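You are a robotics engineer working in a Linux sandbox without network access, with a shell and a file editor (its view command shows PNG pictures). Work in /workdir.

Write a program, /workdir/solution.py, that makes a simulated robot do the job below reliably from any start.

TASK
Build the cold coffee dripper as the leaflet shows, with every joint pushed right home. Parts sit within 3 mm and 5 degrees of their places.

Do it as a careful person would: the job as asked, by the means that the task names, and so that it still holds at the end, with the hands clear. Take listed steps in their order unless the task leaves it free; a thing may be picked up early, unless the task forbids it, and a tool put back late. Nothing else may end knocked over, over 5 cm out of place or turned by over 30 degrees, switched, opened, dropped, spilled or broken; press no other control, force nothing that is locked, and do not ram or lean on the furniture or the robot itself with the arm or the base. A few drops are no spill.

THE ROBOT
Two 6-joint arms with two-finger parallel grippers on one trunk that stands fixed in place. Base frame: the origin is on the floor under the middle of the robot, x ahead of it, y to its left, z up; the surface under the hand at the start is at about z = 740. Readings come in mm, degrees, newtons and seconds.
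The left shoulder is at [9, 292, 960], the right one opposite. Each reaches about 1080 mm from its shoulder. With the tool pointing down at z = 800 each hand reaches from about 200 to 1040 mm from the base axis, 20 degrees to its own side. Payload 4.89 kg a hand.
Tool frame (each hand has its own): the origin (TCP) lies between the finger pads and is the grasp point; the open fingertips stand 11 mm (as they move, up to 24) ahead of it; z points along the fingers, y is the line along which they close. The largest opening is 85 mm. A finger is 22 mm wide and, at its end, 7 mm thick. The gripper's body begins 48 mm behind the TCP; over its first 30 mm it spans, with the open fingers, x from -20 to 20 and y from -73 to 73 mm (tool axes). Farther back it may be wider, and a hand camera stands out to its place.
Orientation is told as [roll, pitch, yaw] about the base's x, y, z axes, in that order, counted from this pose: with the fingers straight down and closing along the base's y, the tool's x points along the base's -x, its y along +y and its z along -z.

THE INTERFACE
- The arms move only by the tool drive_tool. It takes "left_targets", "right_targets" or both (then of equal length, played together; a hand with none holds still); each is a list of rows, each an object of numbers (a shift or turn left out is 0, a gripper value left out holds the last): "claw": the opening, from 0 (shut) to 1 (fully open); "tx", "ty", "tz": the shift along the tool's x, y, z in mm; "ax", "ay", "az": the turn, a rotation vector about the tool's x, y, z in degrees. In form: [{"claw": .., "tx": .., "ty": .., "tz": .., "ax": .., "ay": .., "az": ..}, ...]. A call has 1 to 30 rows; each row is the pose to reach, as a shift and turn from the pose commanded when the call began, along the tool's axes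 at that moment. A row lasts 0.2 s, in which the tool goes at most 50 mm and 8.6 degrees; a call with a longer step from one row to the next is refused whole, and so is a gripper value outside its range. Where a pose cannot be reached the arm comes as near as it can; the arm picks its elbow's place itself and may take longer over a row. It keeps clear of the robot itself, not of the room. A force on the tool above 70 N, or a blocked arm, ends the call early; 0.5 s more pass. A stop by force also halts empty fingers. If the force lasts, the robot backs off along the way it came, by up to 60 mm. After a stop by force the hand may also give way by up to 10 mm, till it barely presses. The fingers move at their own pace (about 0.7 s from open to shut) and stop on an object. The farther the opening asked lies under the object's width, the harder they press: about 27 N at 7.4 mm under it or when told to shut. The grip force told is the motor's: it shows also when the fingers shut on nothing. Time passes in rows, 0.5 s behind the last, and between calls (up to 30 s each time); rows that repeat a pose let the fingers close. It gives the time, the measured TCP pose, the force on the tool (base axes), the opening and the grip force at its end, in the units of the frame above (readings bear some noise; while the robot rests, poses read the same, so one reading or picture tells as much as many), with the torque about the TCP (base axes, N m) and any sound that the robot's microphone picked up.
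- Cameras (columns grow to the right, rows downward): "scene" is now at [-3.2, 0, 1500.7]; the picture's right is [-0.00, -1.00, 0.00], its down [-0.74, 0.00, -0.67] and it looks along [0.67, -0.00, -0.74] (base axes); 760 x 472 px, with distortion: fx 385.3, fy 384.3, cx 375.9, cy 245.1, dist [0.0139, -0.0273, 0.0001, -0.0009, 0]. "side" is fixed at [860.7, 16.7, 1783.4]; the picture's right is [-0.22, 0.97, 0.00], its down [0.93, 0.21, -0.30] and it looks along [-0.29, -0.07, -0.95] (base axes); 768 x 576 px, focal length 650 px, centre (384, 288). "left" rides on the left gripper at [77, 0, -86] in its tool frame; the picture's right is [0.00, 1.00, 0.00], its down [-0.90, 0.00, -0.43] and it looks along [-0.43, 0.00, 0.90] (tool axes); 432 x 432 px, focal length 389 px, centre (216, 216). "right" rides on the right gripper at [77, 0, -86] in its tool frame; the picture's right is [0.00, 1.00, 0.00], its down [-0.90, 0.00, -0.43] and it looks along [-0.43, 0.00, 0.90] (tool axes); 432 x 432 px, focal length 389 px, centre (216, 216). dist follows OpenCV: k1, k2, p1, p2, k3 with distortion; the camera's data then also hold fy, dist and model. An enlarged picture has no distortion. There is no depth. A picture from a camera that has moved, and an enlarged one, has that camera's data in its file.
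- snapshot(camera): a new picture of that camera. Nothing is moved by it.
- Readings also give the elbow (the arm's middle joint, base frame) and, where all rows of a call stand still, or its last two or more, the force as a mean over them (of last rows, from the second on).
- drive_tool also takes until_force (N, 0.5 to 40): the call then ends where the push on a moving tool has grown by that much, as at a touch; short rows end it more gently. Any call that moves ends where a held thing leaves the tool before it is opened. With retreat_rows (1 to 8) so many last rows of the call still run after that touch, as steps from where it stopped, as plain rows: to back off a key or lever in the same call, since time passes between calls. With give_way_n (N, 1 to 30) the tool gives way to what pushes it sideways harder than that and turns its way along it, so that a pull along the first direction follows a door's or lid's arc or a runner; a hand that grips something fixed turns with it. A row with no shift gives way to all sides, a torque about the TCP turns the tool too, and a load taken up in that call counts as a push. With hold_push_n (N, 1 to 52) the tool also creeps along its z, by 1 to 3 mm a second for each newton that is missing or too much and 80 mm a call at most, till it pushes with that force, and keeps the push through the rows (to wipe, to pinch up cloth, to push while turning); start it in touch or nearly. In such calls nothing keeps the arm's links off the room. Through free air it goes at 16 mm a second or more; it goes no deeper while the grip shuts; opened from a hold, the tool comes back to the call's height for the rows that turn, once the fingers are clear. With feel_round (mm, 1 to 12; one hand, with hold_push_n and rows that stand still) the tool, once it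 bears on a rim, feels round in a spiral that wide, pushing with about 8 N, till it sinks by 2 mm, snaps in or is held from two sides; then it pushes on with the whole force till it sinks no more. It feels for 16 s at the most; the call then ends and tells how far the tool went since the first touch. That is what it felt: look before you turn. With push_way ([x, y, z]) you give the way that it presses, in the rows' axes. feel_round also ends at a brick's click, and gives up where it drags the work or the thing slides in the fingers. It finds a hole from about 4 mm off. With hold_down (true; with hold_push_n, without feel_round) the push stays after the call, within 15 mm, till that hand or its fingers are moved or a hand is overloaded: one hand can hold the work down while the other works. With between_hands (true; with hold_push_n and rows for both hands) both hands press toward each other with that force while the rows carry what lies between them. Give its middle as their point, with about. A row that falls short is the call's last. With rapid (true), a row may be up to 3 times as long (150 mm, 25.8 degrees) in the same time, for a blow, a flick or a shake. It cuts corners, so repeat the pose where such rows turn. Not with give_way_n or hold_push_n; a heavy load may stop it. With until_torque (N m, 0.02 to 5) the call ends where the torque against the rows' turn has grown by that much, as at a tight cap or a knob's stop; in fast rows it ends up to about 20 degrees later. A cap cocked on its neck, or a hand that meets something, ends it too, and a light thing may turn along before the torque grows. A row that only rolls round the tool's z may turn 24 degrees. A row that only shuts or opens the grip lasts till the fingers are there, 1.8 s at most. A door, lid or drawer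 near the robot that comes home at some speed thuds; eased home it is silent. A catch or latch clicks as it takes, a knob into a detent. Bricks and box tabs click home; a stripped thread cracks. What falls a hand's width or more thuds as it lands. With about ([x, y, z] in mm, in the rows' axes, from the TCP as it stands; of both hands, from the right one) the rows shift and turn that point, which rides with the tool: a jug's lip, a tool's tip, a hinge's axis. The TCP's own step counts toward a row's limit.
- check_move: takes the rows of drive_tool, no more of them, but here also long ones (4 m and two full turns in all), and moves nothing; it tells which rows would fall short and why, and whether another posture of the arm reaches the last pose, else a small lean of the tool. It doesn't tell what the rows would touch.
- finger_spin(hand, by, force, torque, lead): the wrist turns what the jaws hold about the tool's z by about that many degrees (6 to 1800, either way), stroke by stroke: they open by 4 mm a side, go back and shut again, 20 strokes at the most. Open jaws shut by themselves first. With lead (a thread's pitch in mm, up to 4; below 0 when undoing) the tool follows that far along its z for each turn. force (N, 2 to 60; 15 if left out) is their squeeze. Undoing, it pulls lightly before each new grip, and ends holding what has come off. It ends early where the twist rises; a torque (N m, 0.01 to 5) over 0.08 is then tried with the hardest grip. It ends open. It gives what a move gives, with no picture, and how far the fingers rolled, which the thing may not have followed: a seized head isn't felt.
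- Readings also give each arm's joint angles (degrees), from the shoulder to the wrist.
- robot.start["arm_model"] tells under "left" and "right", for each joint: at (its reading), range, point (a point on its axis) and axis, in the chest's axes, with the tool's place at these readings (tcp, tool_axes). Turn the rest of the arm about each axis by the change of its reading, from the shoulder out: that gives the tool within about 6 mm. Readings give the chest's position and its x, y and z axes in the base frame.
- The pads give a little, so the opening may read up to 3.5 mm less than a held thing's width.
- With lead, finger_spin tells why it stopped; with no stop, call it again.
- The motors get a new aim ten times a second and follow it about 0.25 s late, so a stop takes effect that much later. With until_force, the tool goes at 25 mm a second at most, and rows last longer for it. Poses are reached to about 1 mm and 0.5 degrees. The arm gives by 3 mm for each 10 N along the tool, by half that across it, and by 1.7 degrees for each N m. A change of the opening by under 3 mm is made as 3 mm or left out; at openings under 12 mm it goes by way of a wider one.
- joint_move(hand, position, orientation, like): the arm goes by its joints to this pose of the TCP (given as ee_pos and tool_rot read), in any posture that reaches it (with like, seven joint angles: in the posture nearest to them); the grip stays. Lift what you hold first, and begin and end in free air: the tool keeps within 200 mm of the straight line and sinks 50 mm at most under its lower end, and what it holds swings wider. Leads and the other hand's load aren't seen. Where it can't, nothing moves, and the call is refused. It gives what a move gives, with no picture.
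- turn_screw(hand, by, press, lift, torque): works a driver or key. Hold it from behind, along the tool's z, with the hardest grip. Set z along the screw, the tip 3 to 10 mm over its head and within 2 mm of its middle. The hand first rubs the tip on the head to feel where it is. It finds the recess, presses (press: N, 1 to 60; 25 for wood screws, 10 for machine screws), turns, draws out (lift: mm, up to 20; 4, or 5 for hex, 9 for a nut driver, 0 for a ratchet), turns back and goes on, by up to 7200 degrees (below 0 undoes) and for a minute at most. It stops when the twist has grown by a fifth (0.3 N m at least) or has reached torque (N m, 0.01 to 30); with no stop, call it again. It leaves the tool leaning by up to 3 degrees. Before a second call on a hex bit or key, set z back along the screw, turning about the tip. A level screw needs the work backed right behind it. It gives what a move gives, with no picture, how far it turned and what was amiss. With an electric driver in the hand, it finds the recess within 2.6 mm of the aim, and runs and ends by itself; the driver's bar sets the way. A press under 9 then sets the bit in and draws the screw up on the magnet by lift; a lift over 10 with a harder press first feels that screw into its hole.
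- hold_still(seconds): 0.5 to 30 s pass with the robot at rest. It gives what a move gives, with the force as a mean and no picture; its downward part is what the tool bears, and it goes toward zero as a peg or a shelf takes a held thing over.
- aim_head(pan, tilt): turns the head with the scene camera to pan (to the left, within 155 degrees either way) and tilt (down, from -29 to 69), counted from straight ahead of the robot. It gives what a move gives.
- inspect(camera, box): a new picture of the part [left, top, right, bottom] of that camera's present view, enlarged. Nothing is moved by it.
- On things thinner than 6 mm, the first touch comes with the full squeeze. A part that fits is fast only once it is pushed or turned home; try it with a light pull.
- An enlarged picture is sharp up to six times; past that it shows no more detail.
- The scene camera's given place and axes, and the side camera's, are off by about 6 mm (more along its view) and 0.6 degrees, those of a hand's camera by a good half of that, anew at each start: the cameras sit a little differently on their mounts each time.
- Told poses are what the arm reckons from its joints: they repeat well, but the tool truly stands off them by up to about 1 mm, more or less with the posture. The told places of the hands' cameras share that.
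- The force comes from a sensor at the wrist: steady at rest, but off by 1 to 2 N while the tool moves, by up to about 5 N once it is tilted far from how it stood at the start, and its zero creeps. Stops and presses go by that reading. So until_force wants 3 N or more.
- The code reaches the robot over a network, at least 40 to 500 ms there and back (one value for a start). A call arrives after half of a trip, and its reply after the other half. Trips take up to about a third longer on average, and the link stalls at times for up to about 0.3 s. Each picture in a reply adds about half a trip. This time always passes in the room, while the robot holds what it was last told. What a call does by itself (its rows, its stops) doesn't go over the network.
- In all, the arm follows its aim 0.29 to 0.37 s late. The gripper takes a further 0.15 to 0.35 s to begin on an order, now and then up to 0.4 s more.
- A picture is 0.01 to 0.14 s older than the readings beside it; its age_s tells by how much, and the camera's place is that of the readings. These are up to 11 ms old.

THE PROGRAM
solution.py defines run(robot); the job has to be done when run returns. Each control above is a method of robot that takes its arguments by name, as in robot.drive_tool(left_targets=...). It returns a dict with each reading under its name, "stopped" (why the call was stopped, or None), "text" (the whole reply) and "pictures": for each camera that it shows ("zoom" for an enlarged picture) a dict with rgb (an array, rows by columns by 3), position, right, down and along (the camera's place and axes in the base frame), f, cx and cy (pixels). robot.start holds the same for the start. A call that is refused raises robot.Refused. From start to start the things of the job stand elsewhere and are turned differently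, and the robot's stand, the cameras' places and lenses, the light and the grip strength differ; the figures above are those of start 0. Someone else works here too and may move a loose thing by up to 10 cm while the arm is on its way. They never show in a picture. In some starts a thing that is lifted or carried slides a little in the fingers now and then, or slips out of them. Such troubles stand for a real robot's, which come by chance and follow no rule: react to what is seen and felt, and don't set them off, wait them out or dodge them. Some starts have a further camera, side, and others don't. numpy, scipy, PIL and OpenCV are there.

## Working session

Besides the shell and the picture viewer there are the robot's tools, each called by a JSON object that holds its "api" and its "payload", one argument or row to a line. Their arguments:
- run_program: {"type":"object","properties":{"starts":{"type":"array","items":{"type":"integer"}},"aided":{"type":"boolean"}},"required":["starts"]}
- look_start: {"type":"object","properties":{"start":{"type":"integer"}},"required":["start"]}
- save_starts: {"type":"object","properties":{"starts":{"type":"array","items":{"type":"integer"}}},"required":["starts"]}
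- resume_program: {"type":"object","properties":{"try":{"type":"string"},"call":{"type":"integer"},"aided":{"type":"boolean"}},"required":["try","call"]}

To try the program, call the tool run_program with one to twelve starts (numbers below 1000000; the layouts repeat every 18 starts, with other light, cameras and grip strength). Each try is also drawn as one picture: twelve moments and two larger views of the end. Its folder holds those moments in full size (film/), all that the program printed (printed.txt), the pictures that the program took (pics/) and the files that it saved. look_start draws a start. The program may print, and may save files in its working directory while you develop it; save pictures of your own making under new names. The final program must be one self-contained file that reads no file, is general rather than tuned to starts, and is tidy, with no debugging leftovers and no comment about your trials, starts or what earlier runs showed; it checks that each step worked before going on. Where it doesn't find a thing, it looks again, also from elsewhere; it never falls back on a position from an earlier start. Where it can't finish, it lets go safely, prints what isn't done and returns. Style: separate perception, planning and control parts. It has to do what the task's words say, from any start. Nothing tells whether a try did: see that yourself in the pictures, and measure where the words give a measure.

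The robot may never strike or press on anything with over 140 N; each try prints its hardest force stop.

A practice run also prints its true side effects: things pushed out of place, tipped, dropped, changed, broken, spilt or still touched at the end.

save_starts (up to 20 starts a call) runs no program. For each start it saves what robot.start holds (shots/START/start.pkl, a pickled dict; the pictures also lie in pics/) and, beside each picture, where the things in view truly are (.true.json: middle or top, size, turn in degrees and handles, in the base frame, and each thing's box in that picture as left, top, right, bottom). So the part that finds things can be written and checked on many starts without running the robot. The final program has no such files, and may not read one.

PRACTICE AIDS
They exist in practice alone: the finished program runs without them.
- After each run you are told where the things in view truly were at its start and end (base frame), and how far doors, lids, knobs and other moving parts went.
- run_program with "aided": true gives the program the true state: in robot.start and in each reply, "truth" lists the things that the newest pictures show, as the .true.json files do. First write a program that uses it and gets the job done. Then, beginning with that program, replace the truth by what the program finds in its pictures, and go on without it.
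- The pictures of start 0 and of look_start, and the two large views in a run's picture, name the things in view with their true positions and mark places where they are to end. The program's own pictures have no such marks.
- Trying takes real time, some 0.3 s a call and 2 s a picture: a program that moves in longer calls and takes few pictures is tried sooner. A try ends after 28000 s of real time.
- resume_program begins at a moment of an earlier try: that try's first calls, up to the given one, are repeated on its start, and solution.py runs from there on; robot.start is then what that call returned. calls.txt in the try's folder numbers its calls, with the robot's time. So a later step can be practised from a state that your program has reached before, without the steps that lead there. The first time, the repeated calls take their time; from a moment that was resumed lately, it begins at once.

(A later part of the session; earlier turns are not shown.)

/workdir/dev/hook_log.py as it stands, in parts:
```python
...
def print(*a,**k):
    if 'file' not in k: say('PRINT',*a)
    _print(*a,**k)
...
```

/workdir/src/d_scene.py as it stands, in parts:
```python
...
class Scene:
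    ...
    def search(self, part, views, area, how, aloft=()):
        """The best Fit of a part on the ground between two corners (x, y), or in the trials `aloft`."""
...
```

```bash
cd /workdir && cut -c1-190 runs/033_start145/log.txt | tail -n +131 | head -60; cat src/f_control.py
```

```text
1614.9 c257 align 0.90 [-1.6  1.3  0.9] yaw 0.0
1614.9 c257 tower right short upright 0.92 off [-0.1 -0.4 -0.6 -0.6 -0.1  0.8] at [543.7  55.5 910.6] tilt 0.6 err [-1.3 -0.5  0.6] true tilt 0
1614.9 c257 plan narrow plank L cost 3.0 lean 0 w 58 tooltilt 0 open 85
1626.5 c260 recheck narrow plank 0.97 at [669.4 266.4 756.7] tilt 0.1 err [1.4 0.4 0.7] true tilt 0 moved [ 2.  -0.4 -0.1]
1631.9 c263 recheck narrow plank 0.96 at [669.5 266.5 756.5] tilt 0.2 err [1.5 0.5 0.5] true tilt 0 moved [ 0.2  0.1 -0.2]
1634.7 c264 gripped narrow plank 58.0 27.6 [ 0.6  0.4 -0.5]
1640.6 c267 slide slid 0.96 fast 0.95 [ 0.  -0.9  0.5  0.3 -0.1  0.2]
1640.6 c267 held narrow plank w 58.0 sup 0.95 slid [ 0.1 -0.9  0.1  0.1  0.   0.1]
1640.6 c267 align 0.63 [1.9 0.2 0. ] yaw 0.1
1643.1 c268 hover narrow plank off [-0.7 -0.7 25.5] [0.1 0.  0.2] F [ 1.2 -0.2 -1.2] w 58.0 | 
1646.1 c269 touch narrow plank off [-0.5 -0.1  9.8] [ 0.1 -0.2  0.1] F [ 0.8  0.1 -1.2] w 58.0 | 
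1648.6 c270 push narrow plank off [ 0.2 -0.5  7.5] [ 0.4 -0.1  0.1] F [ 0.6 -0.6 15.5] w 58.0 | 
1650.6 c271 opened at [544.4  99.  979.2] w 72.0 F [ 1.3  0.2 -0.8]
1660.8 c277 align 0.54 [-0.3 -1.1 -0.1] yaw -0.1
1660.8 c277 tower narrow plank 0.88 off [ 0.3 -0.4  8.7  2.2  0.1 -0. ] at [545.2  97.7 964.6] tilt 2.2 err [ 0.2 -1.3  0.6] true tilt 2
1673.1 c281 felt narrow plank off [ 0.2 -0.3 -2.2] [ 0.1 -0.  -0.1] F [ 1.4 -0.2 -0.3] w 0.0 | 
1675.6 c282 pressed narrow plank off [ 1.7 -2.2 -7.8] [-0.8  0.2 -0.1] F [-2.8 -4.  46.7] w 0.0 | 
1684.9 c287 felt narrow plank off [0.  0.2 2.6] [-0.2  0.2  0.1] F [1.3 0.  0. ] w 0.0 | 
1687.4 c288 pressed narrow plank off [ 1.5 -1.9  0.6] [-0.8  0.7  0.1] F [-2.2 -1.5 47.9] w 0.0 | 
1697.3 c293 felt narrow plank off [-0.1 -0.5 -4.6] [-0.2  0.1 -0. ] F [ 1.6  0.  -0.4] w 0.0 | 
1699.8 c294 pressed narrow plank off [ 1.1 -2.2 -9.8] [-0.8  0.1 -0. ] F [-3.2 -3.4 47.1] w 0.0 | 
1711.3 c301 align 0.53 [-1.5  1.1 -0.2] yaw -0.2
1711.3 c301 tower narrow plank 0.86 off [ 1.4 -0.4  5.5  8.1 -0.2 -0. ] at [544.6  98.2 961.2] tilt 8.1 err [-0.4  1.2  1.2] true tilt 8
1722.1 c305 felt narrow plank off [ 0.2 -0.8 -5.3] [0. 0. 0.] F [ 1.4 -0.9 -0.9] w 0.0 | 
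1724.5 c306 pressed narrow plank off [ 1.4 -1.7 -6.1] [-0.8  0.4  0.1] F [-3.1 -3.7 47.8] w 0.0 | 
1733.4 c311 felt narrow plank off [ 0.1 -0.8  6.7] [0.1 0.1 0.1] F [ 1.2 -1.1  0.2] w 0.0 | 
1735.8 c312 pressed narrow plank off [ 1.9 -2.   2.8] [-0.6 -0.4  0.3] F [-2.8 -1.  49.2] w 0.0 | 
1745.1 c317 felt narrow plank off [-0.5 -0.2  2.5] [-0.2 -0.2  0.1] F [ 1.  -0.2 -1. ] w 0.0 | 
1747.6 c318 pressed narrow plank off [ 0.3 -1.8 -6. ] [-1.   0.1  0.1] F [-3.3 -3.4 46.7] w 0.0 | 
1759.6 c325 align 0.47 [ 0.4 -1.6 -0.5] yaw 0.1
1759.6 c325 tower narrow plank 0.90 off [ 1.  -1.9  6.   7.9 -0.   0.1] at [544.7  95.1 961.1] tilt 7.9 err [-1.3  0.1  1.1] true tilt 8
1771.4 c329 felt narrow plank off [ 0.4 -0.1 -5.4] [ 0.1 -0.1 -0. ] F [ 1.4 -0.6 -0.2] w 0.0 | 
1773.9 c330 pressed narrow plank off [ 1.1 -0.5 -8.1] [-0.6  0.  -0. ] F [-3.   1.2 47.7] w 0.0 | 
1783.8 c335 felt narrow plank off [ 0.5 -0.4 -7. ] [-0.   0.3  0.1] F [ 0.8 -0.2 -0.1] w 0.0 | 
1786.4 c336 pressed narrow plank off [ 1.5 -1.2 -8. ] [-0.6 -0.1  0.1] F [-3.6  2.1 47.3] w 0.0 | 
1796.3 c341 felt narrow plank off [ 0.5 -0.3 -7.3] [ 0.1 -0.1 -0. ] F [ 0.9 -0.2 -0.1] w 0.0 | 
1798.8 c342 pressed narrow plank off [ 1.2 -1.1 -8. ] [-0.6 -0.1 -0.1] F [-3.6  0.8 47.6] w 0.0 | 
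1810.5 c349 align 0.60 [ 0.  -0.7  0.2] yaw 0.0
1810.5 c349 tower narrow plank 0.93 off [ 0.7 -0.8 -1.1  0.2 -0.3  0.2] at [544.4  96.3 954.3] tilt 0.4 err [-0.6  0.3  0.3] true tilt 0
1810.5 c349 PRINT The dripper is built.
1820.2 c351 END cpu 364.350583418


# ======================================================================================
# Control
# ======================================================================================

class Link:
    """The robot with its latest readings."""

    def __init__(self, robot):
        self.robot, self.state = robot, dict(robot.start)

    def call(self, control, **arguments):
        try:
            reply = getattr(self.robot, control)(**arguments)
        except self.robot.Refused as refusal:
            raise Trouble(f"the robot refused {control}: {refusal}") from refusal
        self.state.update(reply)
        return reply

    def enlargement(self, camera, pixels, size, smallest):
        """An enlarged picture that takes in the given pixels of a camera's whole view."""
        low, high = np.clip(pixels.min(axis=0), 0, size), np.clip(pixels.max(axis=0), 0, size)
        span = size * np.clip(((high - low) / size).max(), smallest, 1)
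        corner = np.clip((low + high - span) / 2, 0, size - span)
        box = [round(edge) for edge in (*corner, *corner + span)]
        return self.call("inspect", camera=camera, box=box)["pictures"]["zoom"]


def camera_pose(picture):
    axes = np.array([picture["right"], picture["down"], picture["along"]]).T
    return pose(picture["position"], Rotation.from_matrix(axes).as_matrix())


class Head:
    """The scene camera, with a correction of its told pose."""

    def __init__(self, link):
        self.link, self.correction = link, np.eye(4)
        self.whole = None

    def face(self, pan, tilt):
        self.link.call("aim_head", pan=pan, tilt=tilt)
        picture = self.link.call("snapshot", camera="scene")["pictures"]["scene"]
        self.whole = View(picture, camera_pose(picture))

    def look(self, points):
        picture = self.link.enlargement("scene", self.whole.project(points), self.whole.size, 1 / 6)
        return View(picture, self.correction @ camera_pose(picture))


@dataclass(eq=False)
class Load(Body):
    """The part that a hand holds, with its pose in the tool's frame and its width."""
    width: float = 0.0
    part: Part = None


class Hand:
    """One arm with its gripper and camera."""

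    ROW_KEYS = ("tx", "ty", "tz", "ax", "ay", "az")
    ROWS_IN_A_CALL = 22

    def __init__(self, link, side):
        self.link, self.side = link, side
        self.arm = Arm(side, link.state)
        self.mount = HAND_CAMERA
        self.aim = self.pose
        self.lens = link.state["pictures"][side]
        self.load = None

    def reading(self, name):
        return self.link.state[f"{self.side}_{name}"]

    @property
    def pose(self):
        turned = Rotation.from_euler("xyz", self.reading("tool_rot"), degrees=True)
        return pose(self.reading("ee_pos"), turned.as_matrix()) @ POINTING_DOWN

    @property
    def opening(self):
        return float(np.clip(self.reading("width"), 0, FULL_OPENING))

    @property
    def safe_push(self):
        """The force with which a gripped part can be pushed without sliding."""
        return 0.6 * self.reading("finger_force")

    @property
    def spheres(self):
        own = gripper_spheres(self.opening)
        return own if self.load is None else np.vstack([own, load_spheres(self.load)])

    def look(self, points=None):
        """A picture, enlarged round the points if any are given."""
        tool = self.pose
        camera = tool @ self.mount
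        if points is None:
            picture = self.link.call("snapshot", camera=self.side)["pictures"][self.side]
        else:
            whole = View(self.lens, camera)
            picture = self.link.enlargement(self.side, whole.project(points), whole.size, 1 / 3)
        return View(picture, camera, tool, self.opening)

    def drive(self, poses, **options):
        """Send the poses as rows; gives the reason if the call was stopped."""
        back = inverse(self.aim)
        rows = [dict(zip(self.ROW_KEYS, map(float, untwist(back @ target)))) for target in poses]
        stopped = self.link.call("drive_tool", **{f"{self.side}_targets": rows}, **options)["stopped"]
        lag = untwist(inverse(poses[-1]) @ self.pose)
        strayed = stopped or "hold_push_n" in options or np.abs(lag).max() > 4
        self.aim = self.pose if strayed else poses[-1] @ twist(0.25 * lag)
        if self.load is not None and ("left the tool" in str(stopped) or self.opening < self.load.width - 5):
            self.link.call("hold_still", seconds=1.5)
            note("slip", self)  #DBG
            self.load.width = self.opening
            if self.opening < 5:
                self.load = None
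                raise Trouble("it slipped out of the fingers")
        return stopped

    def move(self, *goals, step=40.0, **options):
        """Go through the goals in straight lines; gives the reason if the move ended early."""
        poses = [p for a, b in zip([self.aim, *goals], goals) for p in self.arm.line(a, b, step, 7)]
        poses.append(goals[-1])
        for first in range(0, len(poses), self.ROWS_IN_A_CALL):
            stopped = self.drive(poses[first:first + self.ROWS_IN_A_CALL], **options)
            if stopped:
                return stopped
        return "the arm fell short" if np.abs(untwist(inverse(goals[-1]) @ self.pose)).max() > 5 else None

    def travel(self, goal, bodies, opening=None):
        """Go to the goal, clear of the bodies, with the fingers at that opening."""
        if opening is not None and abs(opening - self.opening) > 2:
            self.set_opening(opening)
        route = plan_route(self.arm, self.aim, goal, self.spheres, bodies)
        if len(route) > 3: note("say", "FAKE sidestep", [p[:3, 3].round() for p in [self.aim, *route]])  #DBG
        stopped = self.move(*route)
        if stopped:
            raise Trouble(f"the {self.side} hand did not arrive ({stopped})")

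    def push_down(self, force, **options):
        down = [float(share) for share in -self.aim[2, :3]]
        self.drive([self.aim] * 8, hold_push_n=float(force), push_way=down, **options)

    def lift(self, height, step=10.0):
        """Rise by that height; after a push the arm first has to unbend."""
        goal = shift(z=height) @ self.pose
        for _ in range(3):
            if self.pose[2, 3] < goal[2, 3] - 4:
                self.move(goal, step=step)

    def set_opening(self, opening):
        self.link.call("drive_tool", **{f"{self.side}_targets": [{"claw": min(opening / FULL_OPENING, 1.0)}]})

    def let_go(self):
        """Open the fingers a little and draw them back."""
        self.set_opening(self.opening + RELEASE_PLAY)
        self.load = None
        note("opened", self)  #DBG
        self.move(self.aim @ shift(z=-STANDOFF), step=15)
```

```bash
cd /workdir && grep -h -A6 "hover \(narrow\|wide\) plank" runs/0[12]*/log.txt runs/030*/log.txt 2>/dev/null | grep -E "touch|push" | awk '{print $3,$4,$5}' | sort | uniq -c; python3 - <<'E'
import glob,re
import numpy as np
rows=[]
for f in sorted(glob.glob('runs/*/log.txt')):
    L=open(f).read().splitlines()
    for i,l in enumerate(L):
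        m=re.search(r'hover (.*?) off \[(.*?)\]',l)
        if not m: continue
        name=m.group(1); seq=[]
        for k in L[i+1:i+12]:
            if ' hover ' in k: seq.append('AGAIN'); break
            mm=re.search(r'(touch|push) .*? off \[(.*?)\]',k)
            if mm: seq.append(mm.group(1)[0]+'%.1f'%float(mm.group(2).split()[2]))
            if ' opened ' in k: break
            if 'PRINT' in k: seq.append('TROUBLE'); break
        rows.append((f.split('/')[1],name,seq))
for nm in ('narrow plank','wide plank'):
    print(nm)
    print('; '.join(r[0][:3]+'/'+r[0][9:]+' '+' '.join(r[2]) for r in rows if r[1]==nm and int(r[0][:3])>=15))
print('others with more than one push')
for r in rows:
    if 'plank' not in r[1] and len(r[2])>2: print(r)
E
cat src/b_kit.py
```

```text
     40 push narrow plank
     51 push wide plank
     40 touch narrow plank
     49 touch wide plank
narrow plank
018/27 t7.6 p-1.3; 018/30 t9.8 p-0.2; 018/33 t7.7 p-1.6; 018/34 t9.0 p-1.8; 018/35 t8.2 p-0.6; 019/20 t10.5 p-1.4; 019/21 t7.1 p-1.3; 022/100 t9.7 p-1.4; 022/101 t5.9 p-0.2; 022/102 t-1.3 p-4.7; 022/104 t5.7 p-1.5; 022/106 t9.6 p-0.4; 022/107 t7.7 p-1.2; 022/108 t8.0 p-1.7; 023/109 t10.4 p-0.8; 023/110 t7.8 p-1.2; 023/112 t7.6 p-0.8; 023/113 t7.4 p0.4; 023/114 t9.9 p-0.5; 023/115 t8.0 p-0.6; 023/116 t5.5 p-0.9; 023/117 t9.9 p-1.4; 024/111 t9.5 p-1.3; 025/40 t8.2 p-1.2; 025/41 t8.2 p-1.0; 025/43 t9.2 p-0.9; 025/44 t8.6 p0.1; 025/46 t9.2 p-0.3; 030/118 t7.9 p-0.8; 030/129 t9.9 p-1.3; 030/131 t8.6 p-1.4; 030/132 t6.6 p-1.1; 033/145 t10.9 p9.3 p7.5; 033/145 t16.6 p15.6 p14.5; 033/145 t16.2 p15.4 p14.9 TROUBLE; 033/145 t9.8 p7.5
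wide plank
018/26 TROUBLE; 018/26 t12.7 p-8.4; 018/26 t8.8 p-10.9; 018/26 t10.2 p-11.6; 018/26 t10.6 p-11.6; 018/27 t-0.5 p-2.0; 018/30 t-0.5 p-0.7; 018/33 t2.5 p-1.0; 018/34 t10.0 p-1.1; 018/35 t4.3 p-1.1; 019/19 t14.2 p1.5; 019/20 t13.0 p12.8 p0.5; 019/21 t8.4 p-0.5; 019/23 t16.4 p13.1 p11.0; 019/23 t10.8 p8.4; 021/23 t9.2 p-0.7; 022/100 t5.5 p-0.7; 022/101 t6.5 p-0.1; 022/102 t-0.6 p-0.7; 022/104 t-0.7 p-0.8; 022/106 t9.0 p-0.2; 022/107 t0.2 p0.0; 022/108 t7.4 p-0.3; 023/109 t0.1 p0.1; 023/110 t9.3 p-0.3; 023/111 t8.2 p-0.5; 023/112 t7.6 p-0.3; 023/113 t7.2 p-0.5; 023/114 t7.7 p-0.3; 023/115 t10.0 p-1.0; 023/116 t-0.4 p-0.7; 023/117 t-0.6 p-0.7; 025/40 t5.4 p-1.0; 025/41 t7.5 p-0.8; 025/43 t10.5 p-0.3; 025/44 t7.2 p-0.3; 025/46 t8.8 p-0.4; 027/47 t8.2 p-0.4; 030/118 t0.3 p-0.8; 030/129 t10.8 p4.8; 030/131 t4.7 p-0.8; 030/132 t7.6 p-0.8
others with more than one push
('008_start0', 'beaker', ['t6.8', 'p6.0', 'p-10.8', 'AGAIN'])
('008_start0', 'right tall upright', ['t1.0', 'p0.9', 'p-14.7', 'AGAIN'])
('008_start0', 'left tall upright', ['t4.8', 'p0.9', 'p-13.0', 'AGAIN'])
('008_start0', 'filter cup', ['t6.5', 'p4.4', 'p-10.0', 'TROUBLE'])
('008_start3', 'beaker', ['t7.2', 'p6.0', 'p2.4', 'TROUBLE'])
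('012_start1', 'left tall upright', ['t10.3', 'p10.1', 'p0.7'])
('019_start19', 'tank', ['t31.4', 'p26.6', 'p26.9'])
('019_start19', 'tank', ['t22.1', 'p19.4', 'p10.2', 'AGAIN'])
('022_start104', 'left tall upright', ['t11.4', 'p11.1', 'p1.0'])
('023_start114', 'left tall upright', ['t11.1', 'p10.9', 'p0.9'])


# ======================================================================================
# The kit. The base's frame has x across it, away from the robot, and y along it.
# ======================================================================================

BASE = Plate(52, 88, 21.5, hole=(30, 6), slots=[(62, 20.4, 5.4, 14)])
WIDE_PLANK = Plate(29, 80, 12, hole=(21.6, 12), slots=[(62, 20.4, 5.4, 12), (42, 14.4, 5.4, 12)])
NARROW_PLANK = Plate(29, 60, 12, hole=(16.1, 12), slots=[(42, 14.4, 5.4, 12)])
TALL_UPRIGHT = Upright(27.8, 20, 111)
SHORT_UPRIGHT = Upright(21.8, 14, 99)
GRADUATION = 12  # the rings on the glass vessels lie this far apart
BEAKER = Turned([(27, 0), (29, 2), (29, 72)],
                [(29, 72), (26, 72), (26, 6), (29, 2), *((29.3, 18.5 + GRADUATION * i) for i in range(4))],
                glass_from=0)
CUP = Turned([(3, 0), (17.5, 8), (19.5, 8), (21, 10), (21, 20), (25.5, 20), (25.5, 65)],
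             [(25.5, 65), (22.1, 65), (25.5, 20), (21, 10)], bore=(22.1, 23))
TANK = Turned([(2, 0), (4, 7), (14, 7), (15.5, 8.5), (15.5, 19), (27.5, 19), (29, 20.5), (29, 85)],
              [(29, 85), (26, 85), (29, 20.5), (15.5, 19), (15.5, 8.5),
               *((29.3, 37.8 + GRADUATION * i) for i in range(4))], glass_from=19)
SPREADER = Turned([(20.4, 0), (21.6, 1.2), (21.6, 7), (25.5, 7), (25.5, 10), (7, 10), (7, 23), (6, 24)],
                  [(25.5, 10), (25.5, 7), (21.6, 1.2), (7, 10), (7, 23), (6, 24)])
LID = Turned([(24.3, 0), (25.5, 1.2), (25.5, 7), (29, 7), (29, 13), (9, 13), (9, 25), (7, 27)],
             [(29, 13), (29, 7), (25.5, 1.2), (9, 13), (9, 25), (7, 27)])
VESSELS = (BEAKER, CUP, TANK)

# The moves after which a glass vessel looks nearly the same: by one ring, and end for end.
LOOKALIKES = {shape: [shift(z=GRADUATION * i) @ end for i in (0, -1, 1) for end in (shift(), shift(z=z) @ turn(x=180))]
              for shape, z in ((BEAKER, 73), (TANK, 111.6))}

TABLE_Z = 740.0
TABLE = Block(600, 900, 30)
TABLE_TOP = np.array([(-225, -620), (320, 620)])  # how far round the board's middle a part can lie
BOARD = Block(160, 390, 10)
HOLDER = Block(32, 14, 12.3)
CUP_RING = Turned([(26.7, 0), (26.7, 22)], [(26.7, 22), (21.7, 22)], bore=(21.7, 0))
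TANK_RING = Turned([(21.2, 0), (21.2, 22)], [(21.2, 22), (16.2, 22)], bore=(16.2, 0))

# The parts board's layout, in its own frame.
BASE_ON_BOARD = shift(-30, 0, 10)
HOLDERS = {TALL_UPRIGHT: [shift(-60, y, 10) for y in (250, 320)],
           SHORT_UPRIGHT: [shift(-60, y, 10) for y in (-250, -320)]}
FIXTURES = ([(CUP_RING, shift(70, 260, 10)), (TANK_RING, shift(70, -235, 10))]
            + [(HOLDER, place) for places in HOLDERS.values() for place in places])

# The leaflet is a card that leans back on a prop; its frames of pictures make it easy to find.
LEAFLET = Shape(40, 210, 300, [((-40, y, 7), (-40, y, 269.6)) for y in (-201, -100.5, 0, 100.5, 201)]
                + [((-40, -201, z), (-40, 201, z)) for z in (7, 94.6, 182, 269.6)]
                + [((-40, -210, z), (-40, 210, z)) for z in (0, 300)]
                + [((-40, y, 0), (-40, y, 300)) for y in (-210, 210)])
LEAFLET_LEAN = turn(y=30) @ shift(40)


@dataclass(eq=False)
class Part(Body):
    """A piece of the dripper.

    seat: its final pose in the base's frame. entry: how deep its joint is.
    rests_on: the names of the parts that take it.
    press_at: where along y the shut fingers press on its top, in turn.
    mouth: how deep they go into a vessel before their knuckles bear on its rim.
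    origin: the pose from which it was last taken.
    mirages: places where it seemed to be, but was not when looked at closely.
    glimpse: the best of the close looks that did not convince.
    failed_grips: tool poses from which it could not be taken.
    """
    name: str = ""
    seat: np.ndarray = None
    entry: float = 0.0
    rests_on: tuple = ()
    press_at: tuple = (0,)
    mouth: float = 0.0
    mounted: bool = False
    origin: np.ndarray = None
    mirages: tuple = ()
    glimpse: object = None
    failed_grips: tuple = ()


def new_kit():
    """The parts by name, in the order of the leaflet."""
    tall, short = ("right tall upright", "left tall upright"), ("left short upright", "right short upright")
    rows = [
        ("base", BASE, shift()),
        ("beaker", BEAKER, shift(z=16), 6, ("base",), (0,), 45),
        (tall[0], TALL_UPRIGHT, shift(0, -62, 10.5), 11.5, ("base",)),
        (tall[1], TALL_UPRIGHT, shift(0, 62, 10.5), 11.5, ("base",)),
        ("wide plank", WIDE_PLANK, shift(z=110), 11.5, tall, (-62, 62, -62)),
        ("filter cup", CUP, shift(z=102), 12, ("wide plank",), (0,), 41),
        ("spreader", SPREADER, shift(z=160), 7, ("filter cup",)),
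        (short[0], SHORT_UPRIGHT, shift(0, 42, 110.5), 11.5, ("wide plank",)),
        (short[1], SHORT_UPRIGHT, shift(0, -42, 110.5), 11.5, ("wide plank",)),
        ("narrow plank", NARROW_PLANK, shift(z=198), 11.5, short, (-42, 42, -42)),
        ("tank", TANK, shift(z=191), 12, ("narrow plank",), (0,), 45),
        ("lid", LID, shift(z=269), 7, ("tank",)),
    ]
    return {name: Part(shape, None, name, *rest) for name, shape, *rest in rows}


# The gripper, in the tool's frame.
FULL_OPENING, FINGER_WIDTH = 85.0, 22.0
POINTING_DOWN = turn(y=180)
HAND_CAMERA = shift(77, 0, -86) @ turn(y=-25.5) @ turn(z=90)


def fingertip(opening):
    """How far the fingertips stand ahead of the TCP."""
    return np.sqrt(57.5 ** 2 - (opening / 2 - 5.5) ** 2) - 33


@dataclass(eq=False)
class Hold:
    """A way to grip a shape: its width there, the tool's pose in its frame, and a cost for being a poor way."""
    width: float
    tool: np.ndarray
    cost: float


def holds(width, height, depth, *leans, cost=0.0):
    """Holds across a shape's x at that height, with the tool leaning from its axis to either side.

    The tool leans about the line along which it closes. The fingers' corners reach `depth` farther in.
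    """
    return [Hold(width, shift(z=height) @ turn(z=90) @ POINTING_DOWN @ turn(y=side * lean)
                 @ shift(z=depth - FINGER_WIDTH / 2 * np.sin(np.radians(lean)) - fingertip(width)), cost + lean / 20)
            for lean in leans for side in ((1, -1) if lean else (1,))]


def upright_holds(shape):
    """By its edges: from above while it stands, else aslant with the fingers clear of the ground.

    Where a tall neighbour leaves no room for that, by its upper tenon.
    """
    width, height = 2 * shape.half[0], shape.height
    return (holds(width, height - 23, 14, 0, 15, 30) + holds(width, 0.6 * height, 2, 45)
            + holds(width, 0.6 * height, 7.5, 60) + holds(2 * shape.half_tenon, height - 6, 4, 0, cost=2.5))


def lying(shape):
    """The attitude in which a flat shape lies on its face, lengthwise along y."""
    return turn(x=90) if isinstance(shape, Upright) else np.eye(4)


def flat_holds(shape):
    """For a flat shape that leans on something: by its edges, more or less deeply, or by its faces."""
    thick, width, length = np.sort(2 * shape.half)
    ways = [(width, 0, depth, 1 - depth / 2) for depth in (thick / 2 - 1.3, 1, -1.5)] + [(thick, 90, 15 - width / 2, 2)]
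    return [Hold(across, shift(*shape.middle) @ inverse(lying(shape)) @ shift(y=along * length) @ turn(y=roll)
                 @ turn(z=yaw) @ POINTING_DOWN @ shift(z=depth - fingertip(across)), cost + 3 * along)
            for (across, roll, depth, cost), along, yaw in product(ways, (0, 0.27), (90, -90))]


SLANTS, STEEP, SIDEWAYS = (0, 15, 30, 45, 60), (0, 12), (45, 75, 90, 105, 120)

# The holds with which a part can be set into its seat.
HOLDS = {BEAKER: holds(58, 58, 20, *SLANTS), CUP: holds(51, 50, 20, *SLANTS), TANK: holds(58, 70, 20, *SLANTS),
         TALL_UPRIGHT: upright_holds(TALL_UPRIGHT), SHORT_UPRIGHT: upright_holds(SHORT_UPRIGHT),
         WIDE_PLANK: holds(58, 6, 4, *STEEP), NARROW_PLANK: holds(58, 6, 4, *STEEP),
         SPREADER: holds(14, 17, 5.5, *STEEP), LID: holds(18, 20, 5.5, *STEEP)}

# Further holds, which serve to lay a part down in a better way.
TURNING_HOLDS = {BEAKER: holds(58, 36, 20, 90, 135), CUP: holds(51, 40, 20, 90, 135), TANK: holds(58, 50, 20, 90, 135),
                 SPREADER: holds(51, 8.5, 10, *SIDEWAYS), LID: holds(58, 10, 10, *SIDEWAYS),
                 **{shape: flat_holds(shape) for shape in (TALL_UPRIGHT, SHORT_UPRIGHT, WIDE_PLANK, NARROW_PLANK)}}
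```

```bash
cd /workdir && python3 - <<'E'
import pickle,sys
sys.path.insert(0,'.')
try:
    L=pickle.load(open('runs/033_start145/log.pkl','rb'))
    print(type(L),len(L))
    x=L[-1] if isinstance(L,list) else L
    print(type(x), (list(x.keys()) if isinstance(x,dict) else [type(i) for i in x]))
except Exception as e: print('ERR',e)
E
ls dev; cat dev/build.py; sed -n 1,80p dev/dbg.py 2>/dev/null | cut -c1-200
```

```text
<class 'list'> 168
<class 'dict'> ['v', 'kind', 't', 'poses', 'mounted', 'board', 'leaflet', 'truth', 'part', 'fits', 'views']
bad0.pkl
bad1.pkl
build.py
cal.pkl
cal0.pkl
cal145.pkl
core0.py
ed.py
hook_carry.py
hook_drop.py
hook_exp.py
hook_log.py
hook_r145.py
hook_resume.py
hook_scatter.py
hook_survey.py
hook_tenon.py
lib.py
mont.py
probe_lib.py
resume.txt
show.py
sol.py
solution_clean_v6.py
solution_clean_v7.py
src_v1
src_v2
src_v3
src_v4
src_v5
src_v6
src_v7
sum.py
t1.py
t10.py
t11.py
t12.py
t13.py
t14.py
t15.py
t16.py
t17.py
t18.py
t19.py
t2.py
t20.py
t21.py
t22.py
t23.py
t24.py
t25.py
t26.py
t27.py
t28.py
t29.py
t3.py
t30.py
t31.py
t32.py
t33.py
t34.py
t35.py
t36.py
t37.py
t38.py
t39.py
t4.py
t40.py
t41.py
t42.py
t43.py
t44.py
t45.py
t5.py
t6.py
t7.py
"""python3 dev/build.py [hook]  -> solution.py ; without a hook, #DBG lines are stripped"""
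import sys,glob
src=''.join(open(f).read() for f in sorted(glob.glob('/workdir/src/*.py')))
if len(sys.argv)==1: src=''.join(l for l in src.splitlines(True) if '#DBG' not in l)
for h in sys.argv[1:]:
    src+='\n\n'+open('/workdir/dev/hook_%s.py'%h).read()
compile(src,'solution.py','exec')
open('/workdir/solution.py','w').write(src)
```

View /workdir/runs/033_start145/film.png

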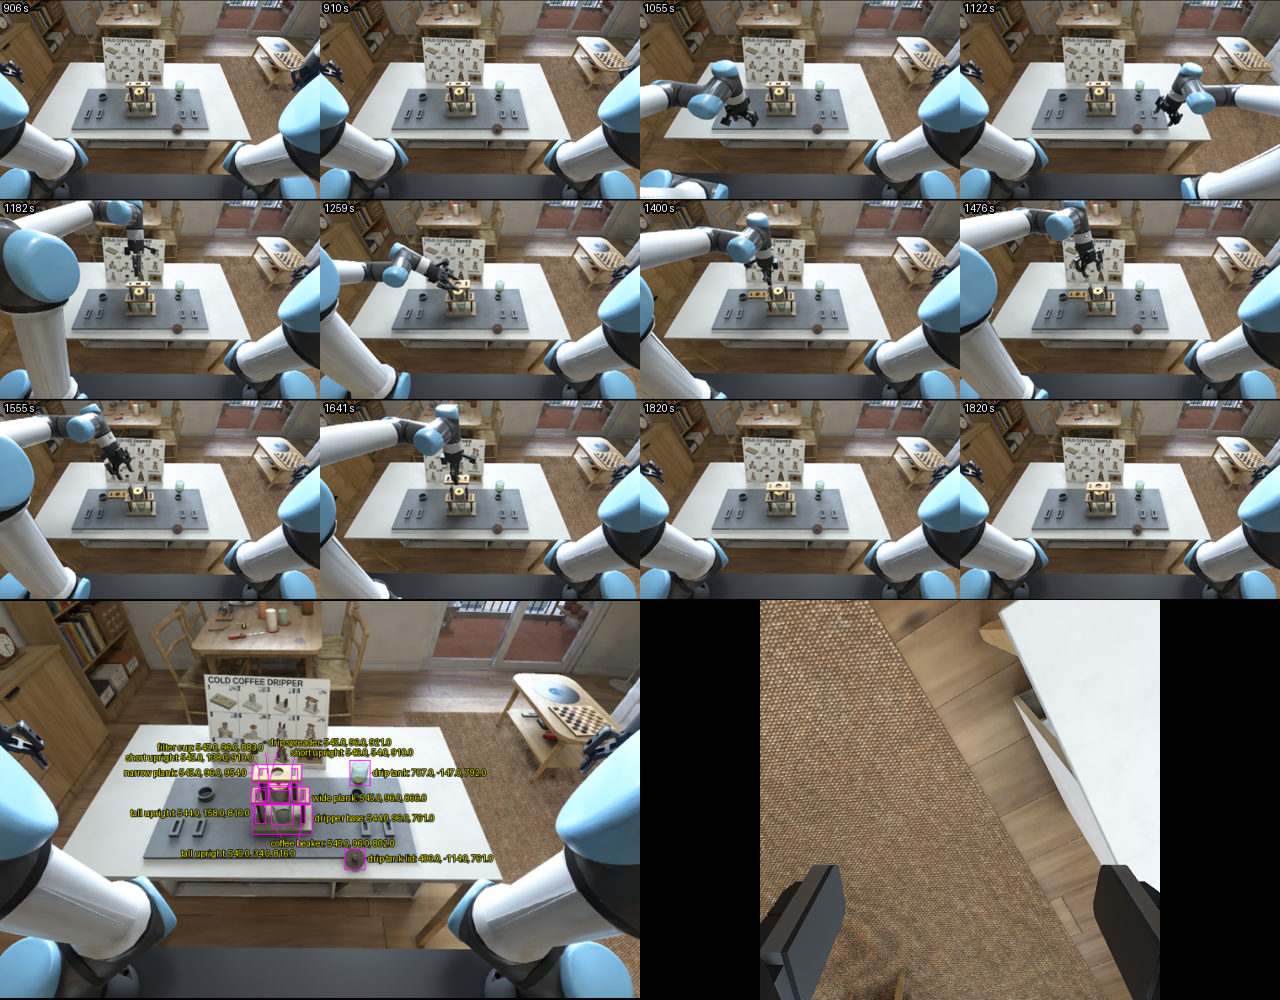

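```bash
cd /workdir && python3 dev/build.py && wc -l solution.py && awk 'length>120' solution.py | wc -l; grep -n "note(\|DBG\|pickle\|open(" solution.py; python3 -m pyflakes solution.py 2>&1 | head; rm -rf dev/src_v8; cp -r src dev/src_v8; cp solution.py dev/solution_clean_v8.py; cat src/a_geometry.py
```

```text
2004 solution.py
0
python3.13: No module named pyflakes
"""Build the cold coffee dripper of the leaflet with a two-armed robot.

The parts are found by laying their edges over the pictures of the head and hand cameras.
Each is gripped clear of its neighbours, measured again in the fingers, set into its seat
under force control, pressed home, and checked by sight before the next one is fetched.

Sections: geometry, the kit, perception, planning, control, the job.
Lengths are in mm, angles in degrees, forces in N. Poses are 4 x 4 matrices.
"""
from dataclasses import dataclass
from functools import cached_property
from itertools import product

import cv2
import numpy as np
from scipy.spatial.transform import Rotation


class Trouble(Exception):
    """A step did not go as planned."""


class NoWay(Trouble):
    """No clear route leads to a pose."""


# ======================================================================================
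# Geometry
# ======================================================================================

UP = np.array([0.0, 0.0, 1.0])


def pose(position=(0, 0, 0), rotation=np.eye(3)):
    matrix = np.eye(4)
    matrix[:3, :3] = rotation
    matrix[:3, 3] = position
    return matrix


def shift(x=0.0, y=0.0, z=0.0):
    return pose((x, y, z))


def turn(x=0.0, y=0.0, z=0.0):
    """The pose of a rotation vector."""
    return pose(rotation=cv2.Rodrigues(np.radians(np.array([x, y, z], float)))[0])


def twist(six):
    """The pose of a shift and a rotation vector."""
    return shift(*six[:3]) @ turn(*six[3:])


def untwist(matrix):
    return np.r_[matrix[:3, 3], Rotation.from_matrix(matrix[:3, :3]).as_rotvec(degrees=True)]


def inverse(matrix):
    back = matrix[:3, :3].T
    return pose(-back @ matrix[:3, 3], back)


def apply(matrix, points):
    return np.asarray(points, float) @ matrix[:3, :3].T + matrix[:3, 3]


def unit(vectors):
    return vectors / np.maximum(np.linalg.norm(vectors, axis=-1, keepdims=True), 1e-9)


def angle_between(a, b):
    return np.degrees(np.arccos(np.clip(np.sum(unit(a) * unit(b), axis=-1), -1, 1)))


def grid(*axes):
    """All combinations of the given values, one to a row."""
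    return np.stack(np.meshgrid(*axes, indexing="ij"), axis=-1).reshape(-1, len(axes)).astype(float)


def rectangle(half_x, half_y, z, y=0.0):
    corners = [(-half_x, y - half_y, z), (half_x, y - half_y, z),
               (half_x, y + half_y, z), (-half_x, y + half_y, z)]
    return list(zip(corners, corners[1:] + corners[:1]))


def posts(half_x, half_y, low, high):
    return [((x, y, low), (x, y, high)) for x in (-half_x, half_x) for y in (-half_y, half_y)]


class Shape:
    """A rigid body whose origin lies in the middle of its foot, with z upward."""

    is_round = False

    def __init__(self, half_x, half_y, height, lines=(), circles=()):
        self.height = height
        self.half = np.array([half_x, half_y, height / 2])
        self.middle = np.array([0.0, 0.0, height / 2])
        self.radius = np.linalg.norm(self.half)
        self.lines, self.circles = list(lines), list(circles)
        self.hull = grid(np.linspace(-half_x, half_x, 7), np.linspace(-half_y, half_y, 9), (0, height))
        self._creases = {}

    def contains(self, points):
        """Which points lie in opaque material."""
        return (np.abs(points - self.middle) < self.half - 0.05).all(axis=-1)

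    def distance(self, points):
        """How far the points lie outside the body; negative inside."""
        beyond = np.abs(points - self.middle) - self.half
        return np.linalg.norm(np.maximum(beyond, 0), axis=-1) + np.minimum(beyond.max(axis=-1), 0)

    def difference(self, a, b):
        """How far (mm) the body's outline at one pose lies from that at another."""
        between = inverse(a) @ b
        turned = np.arccos(min(np.abs(np.diag(between)[:3]).min(), 1))
        return np.linalg.norm(apply(between, self.middle) - self.middle) + turned * self.radius

    def contours(self, eye):
        """The lines along which curved faces turn away from the eye."""
        return []

    def edges(self, eye, gap):
        """Points at about that gap along the edges that the eye can see, and their tangents."""
        if gap not in self._creases:
            self._creases[gap] = ([self.along_line(line, gap) for line in self.lines]
                                  + [self.along_circle(circle, gap) for circle in self.circles])
        runs = self._creases[gap] + [self.along_line(line, gap) for line in self.contours(eye)]
        points, tangents = (np.vstack(column) for column in zip(*runs))
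        seen = ~self.hides(points, eye)
        return points[seen], tangents[seen]

    def hides(self, points, eye):
        """Which points the body hides from the eye."""
        rays = unit(eye - points) + 1e-9
        a, b = ((self.middle + side * self.half - points) / rays for side in (-1, 1))
        enter = np.maximum(np.minimum(a, b).max(axis=1), 0.4)
        leave = np.maximum(a, b).min(axis=1)
        hidden = leave > enter
        steps = enter[hidden, None] + (leave - enter)[hidden, None] * np.linspace(0.05, 0.99, 24) ** 2
        hidden[hidden] = self.contains(points[hidden, None] + rays[hidden, None] * steps[..., None]).any(axis=1)
        return hidden

    @staticmethod
    def along_line(line, gap):
        start, end = np.array(line, float)
        count = max(1, round(np.linalg.norm(end - start) / gap))
        share = (np.arange(count) + 1) / (count + 1)
        return start + share[:, None] * (end - start), np.tile(unit(end - start), (count, 1))

    @staticmethod
    def along_circle(circle, gap):
        radius, z = circle
        angles = np.linspace(0, 2 * np.pi, max(8, round(2 * np.pi * radius / gap)), endpoint=False)
        cos, sin, zero = np.cos(angles), np.sin(angles), np.zeros_like(angles)
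        return np.c_[radius * cos, radius * sin, zero + z], np.c_[-sin, cos, zero]


class Block(Shape):
    def __init__(self, half_x, half_y, height):
        super().__init__(half_x, half_y, height, rectangle(half_x, half_y, height)
                         + rectangle(half_x, half_y, 0) + posts(half_x, half_y, 0, height))


class Plate(Block):
    """A block with a round hole (radius, depth) and pairs of slots (y, half x, half y, depth)."""

    def __init__(self, half_x, half_y, height, hole, slots):
        super().__init__(half_x, half_y, height)
        self.hole, self.slots = hole, slots
        self.circles = [(hole[0], height)]
        for y, slot_x, slot_y, _ in slots:
            self.lines += rectangle(slot_x, slot_y, height, y) + rectangle(slot_x, slot_y, height, -y)

    def contains(self, points):
        x, y, below = np.abs(points[..., 0]), np.abs(points[..., 1]), self.height - points[..., 2]
        hollow = (np.hypot(x, y) < self.hole[0] + 0.05) & (below < self.hole[1] + 0.05)
        for at, slot_x, slot_y, depth in self.slots:
            hollow |= (x < slot_x + 0.05) & (np.abs(y - at) < slot_y + 0.05) & (below < depth + 0.05)
        return super().contains(points) & ~hollow


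class Upright(Shape):
    """A board, wide along x, with a chamfered tenon at either end."""

    HALF_THICK, TENON, CHAMFER = 5.0, 11.5, 1.5

    def __init__(self, half_width, half_tenon, height):
        thick, tenon, chamfer = self.HALF_THICK, self.TENON, self.CHAMFER
        lines = posts(half_width, thick, tenon, height - tenon)
        for end, inward in ((0, 1), (height, -1)):
            neck, shoulder = end + inward * chamfer, end + inward * tenon
            lines += rectangle(half_tenon - chamfer, thick - chamfer, end)
            lines += rectangle(half_tenon, thick, neck) + posts(half_tenon, thick, neck, shoulder)
            for inner, outer in ((half_tenon, half_width), (-half_tenon, -half_width)):
                lines += [((outer, -thick, shoulder), (outer, thick, shoulder))]
                lines += [((inner, y, shoulder), (outer, y, shoulder)) for y in (-thick, thick)]
        super().__init__(half_width, thick, height, lines)
        self.half_tenon = half_tenon

    def contains(self, points):
        x, y = np.abs(points[..., 0]), np.abs(points[..., 1])
        from_end = self.half[2] - np.abs(points[..., 2] - self.half[2])
        cut = np.maximum(self.CHAMFER - from_end, 0) + 0.05
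        in_tenon = (x < self.half_tenon - cut) & (y < self.HALF_THICK - cut)
        return super().contains(points) & (in_tenon | (from_end > self.TENON + 0.05))


class Turned(Shape):
    """A body of revolution with an outer profile of (radius, z) and a bore (radius, floor).

    Above the height `glass_from` it can be seen through.
    """

    is_round = True

    def __init__(self, profile, circles, bore=(0, np.inf), glass_from=np.inf):
        self.profile, self.bore, self.glass_from = np.array(profile, float), bore, glass_from
        widest = self.profile[:, 0].max()
        super().__init__(widest, widest, self.profile[-1, 1], circles=circles)
        self.bands = [(a, b) for a, b in zip(self.profile, self.profile[1:]) if b[1] - a[1] > 2.5]
        self.hull = np.vstack([self.along_circle(corner, 8)[0] for corner in profile])

    def contains(self, points):
        r, z = np.hypot(points[..., 0], points[..., 1]), points[..., 2]
        outer = np.interp(z, self.profile[:, 1], self.profile[:, 0], left=0, right=0)
        hollow = (r < self.bore[0] + 0.1) & (z > self.bore[1])
        return (r < outer - 0.1) & (z < self.glass_from) & ~hollow

    def distance(self, points):
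        r, z = np.hypot(points[..., 0], points[..., 1]), points[..., 2]
        nearest = np.inf
        for (r0, z0), (r1, z1) in self.bands:
            out, up = r - max(r0, r1), np.maximum(z0 - z, z - z1)
            nearest = np.minimum(nearest, np.hypot(np.maximum(out, 0), np.maximum(up, 0))
                                 + np.minimum(np.maximum(out, up), 0))
        return nearest

    def difference(self, a, b):
        return np.linalg.norm(apply(a, self.middle) - apply(b, self.middle)) + (
            np.radians(angle_between(a[:3, 2], b[:3, 2])) * self.radius)

    def contours(self, eye):
        lines, bearing, reach = [], np.arctan2(eye[1], eye[0]), np.hypot(eye[0], eye[1]) + 1e-6
        for (r0, z0), (r1, z1) in self.bands:
            cosine = (r0 + (r1 - r0) / (z1 - z0) * (eye[2] - z0)) / reach
            if abs(cosine) < 0.75:
                for angle in bearing + np.arccos(cosine) * np.array([-1, 1]):
                    cos, sin = np.cos(angle), np.sin(angle)
                    lines.append(((r0 * cos, r0 * sin, z0), (r1 * cos, r1 * sin, z1)))
        return lines


@dataclass(eq=False)
class Body:
    """A shape at a pose; the pose is None while it is not known."""
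    shape: Shape
    pose: np.ndarray = None

    @property
    def middle(self):
        return apply(self.pose, self.shape.middle)

    def surroundings(self, margin):
        """Points that lie by the margin outside the body."""
        return apply(self.pose, self.shape.hull + margin * unit(self.shape.hull - self.shape.middle))

    def distance(self, points):
        return self.shape.distance(apply(inverse(self.pose), points))

    def hides(self, points, eye):
        into = inverse(self.pose)
        return self.shape.hides(apply(into, points), apply(into, eye))
```

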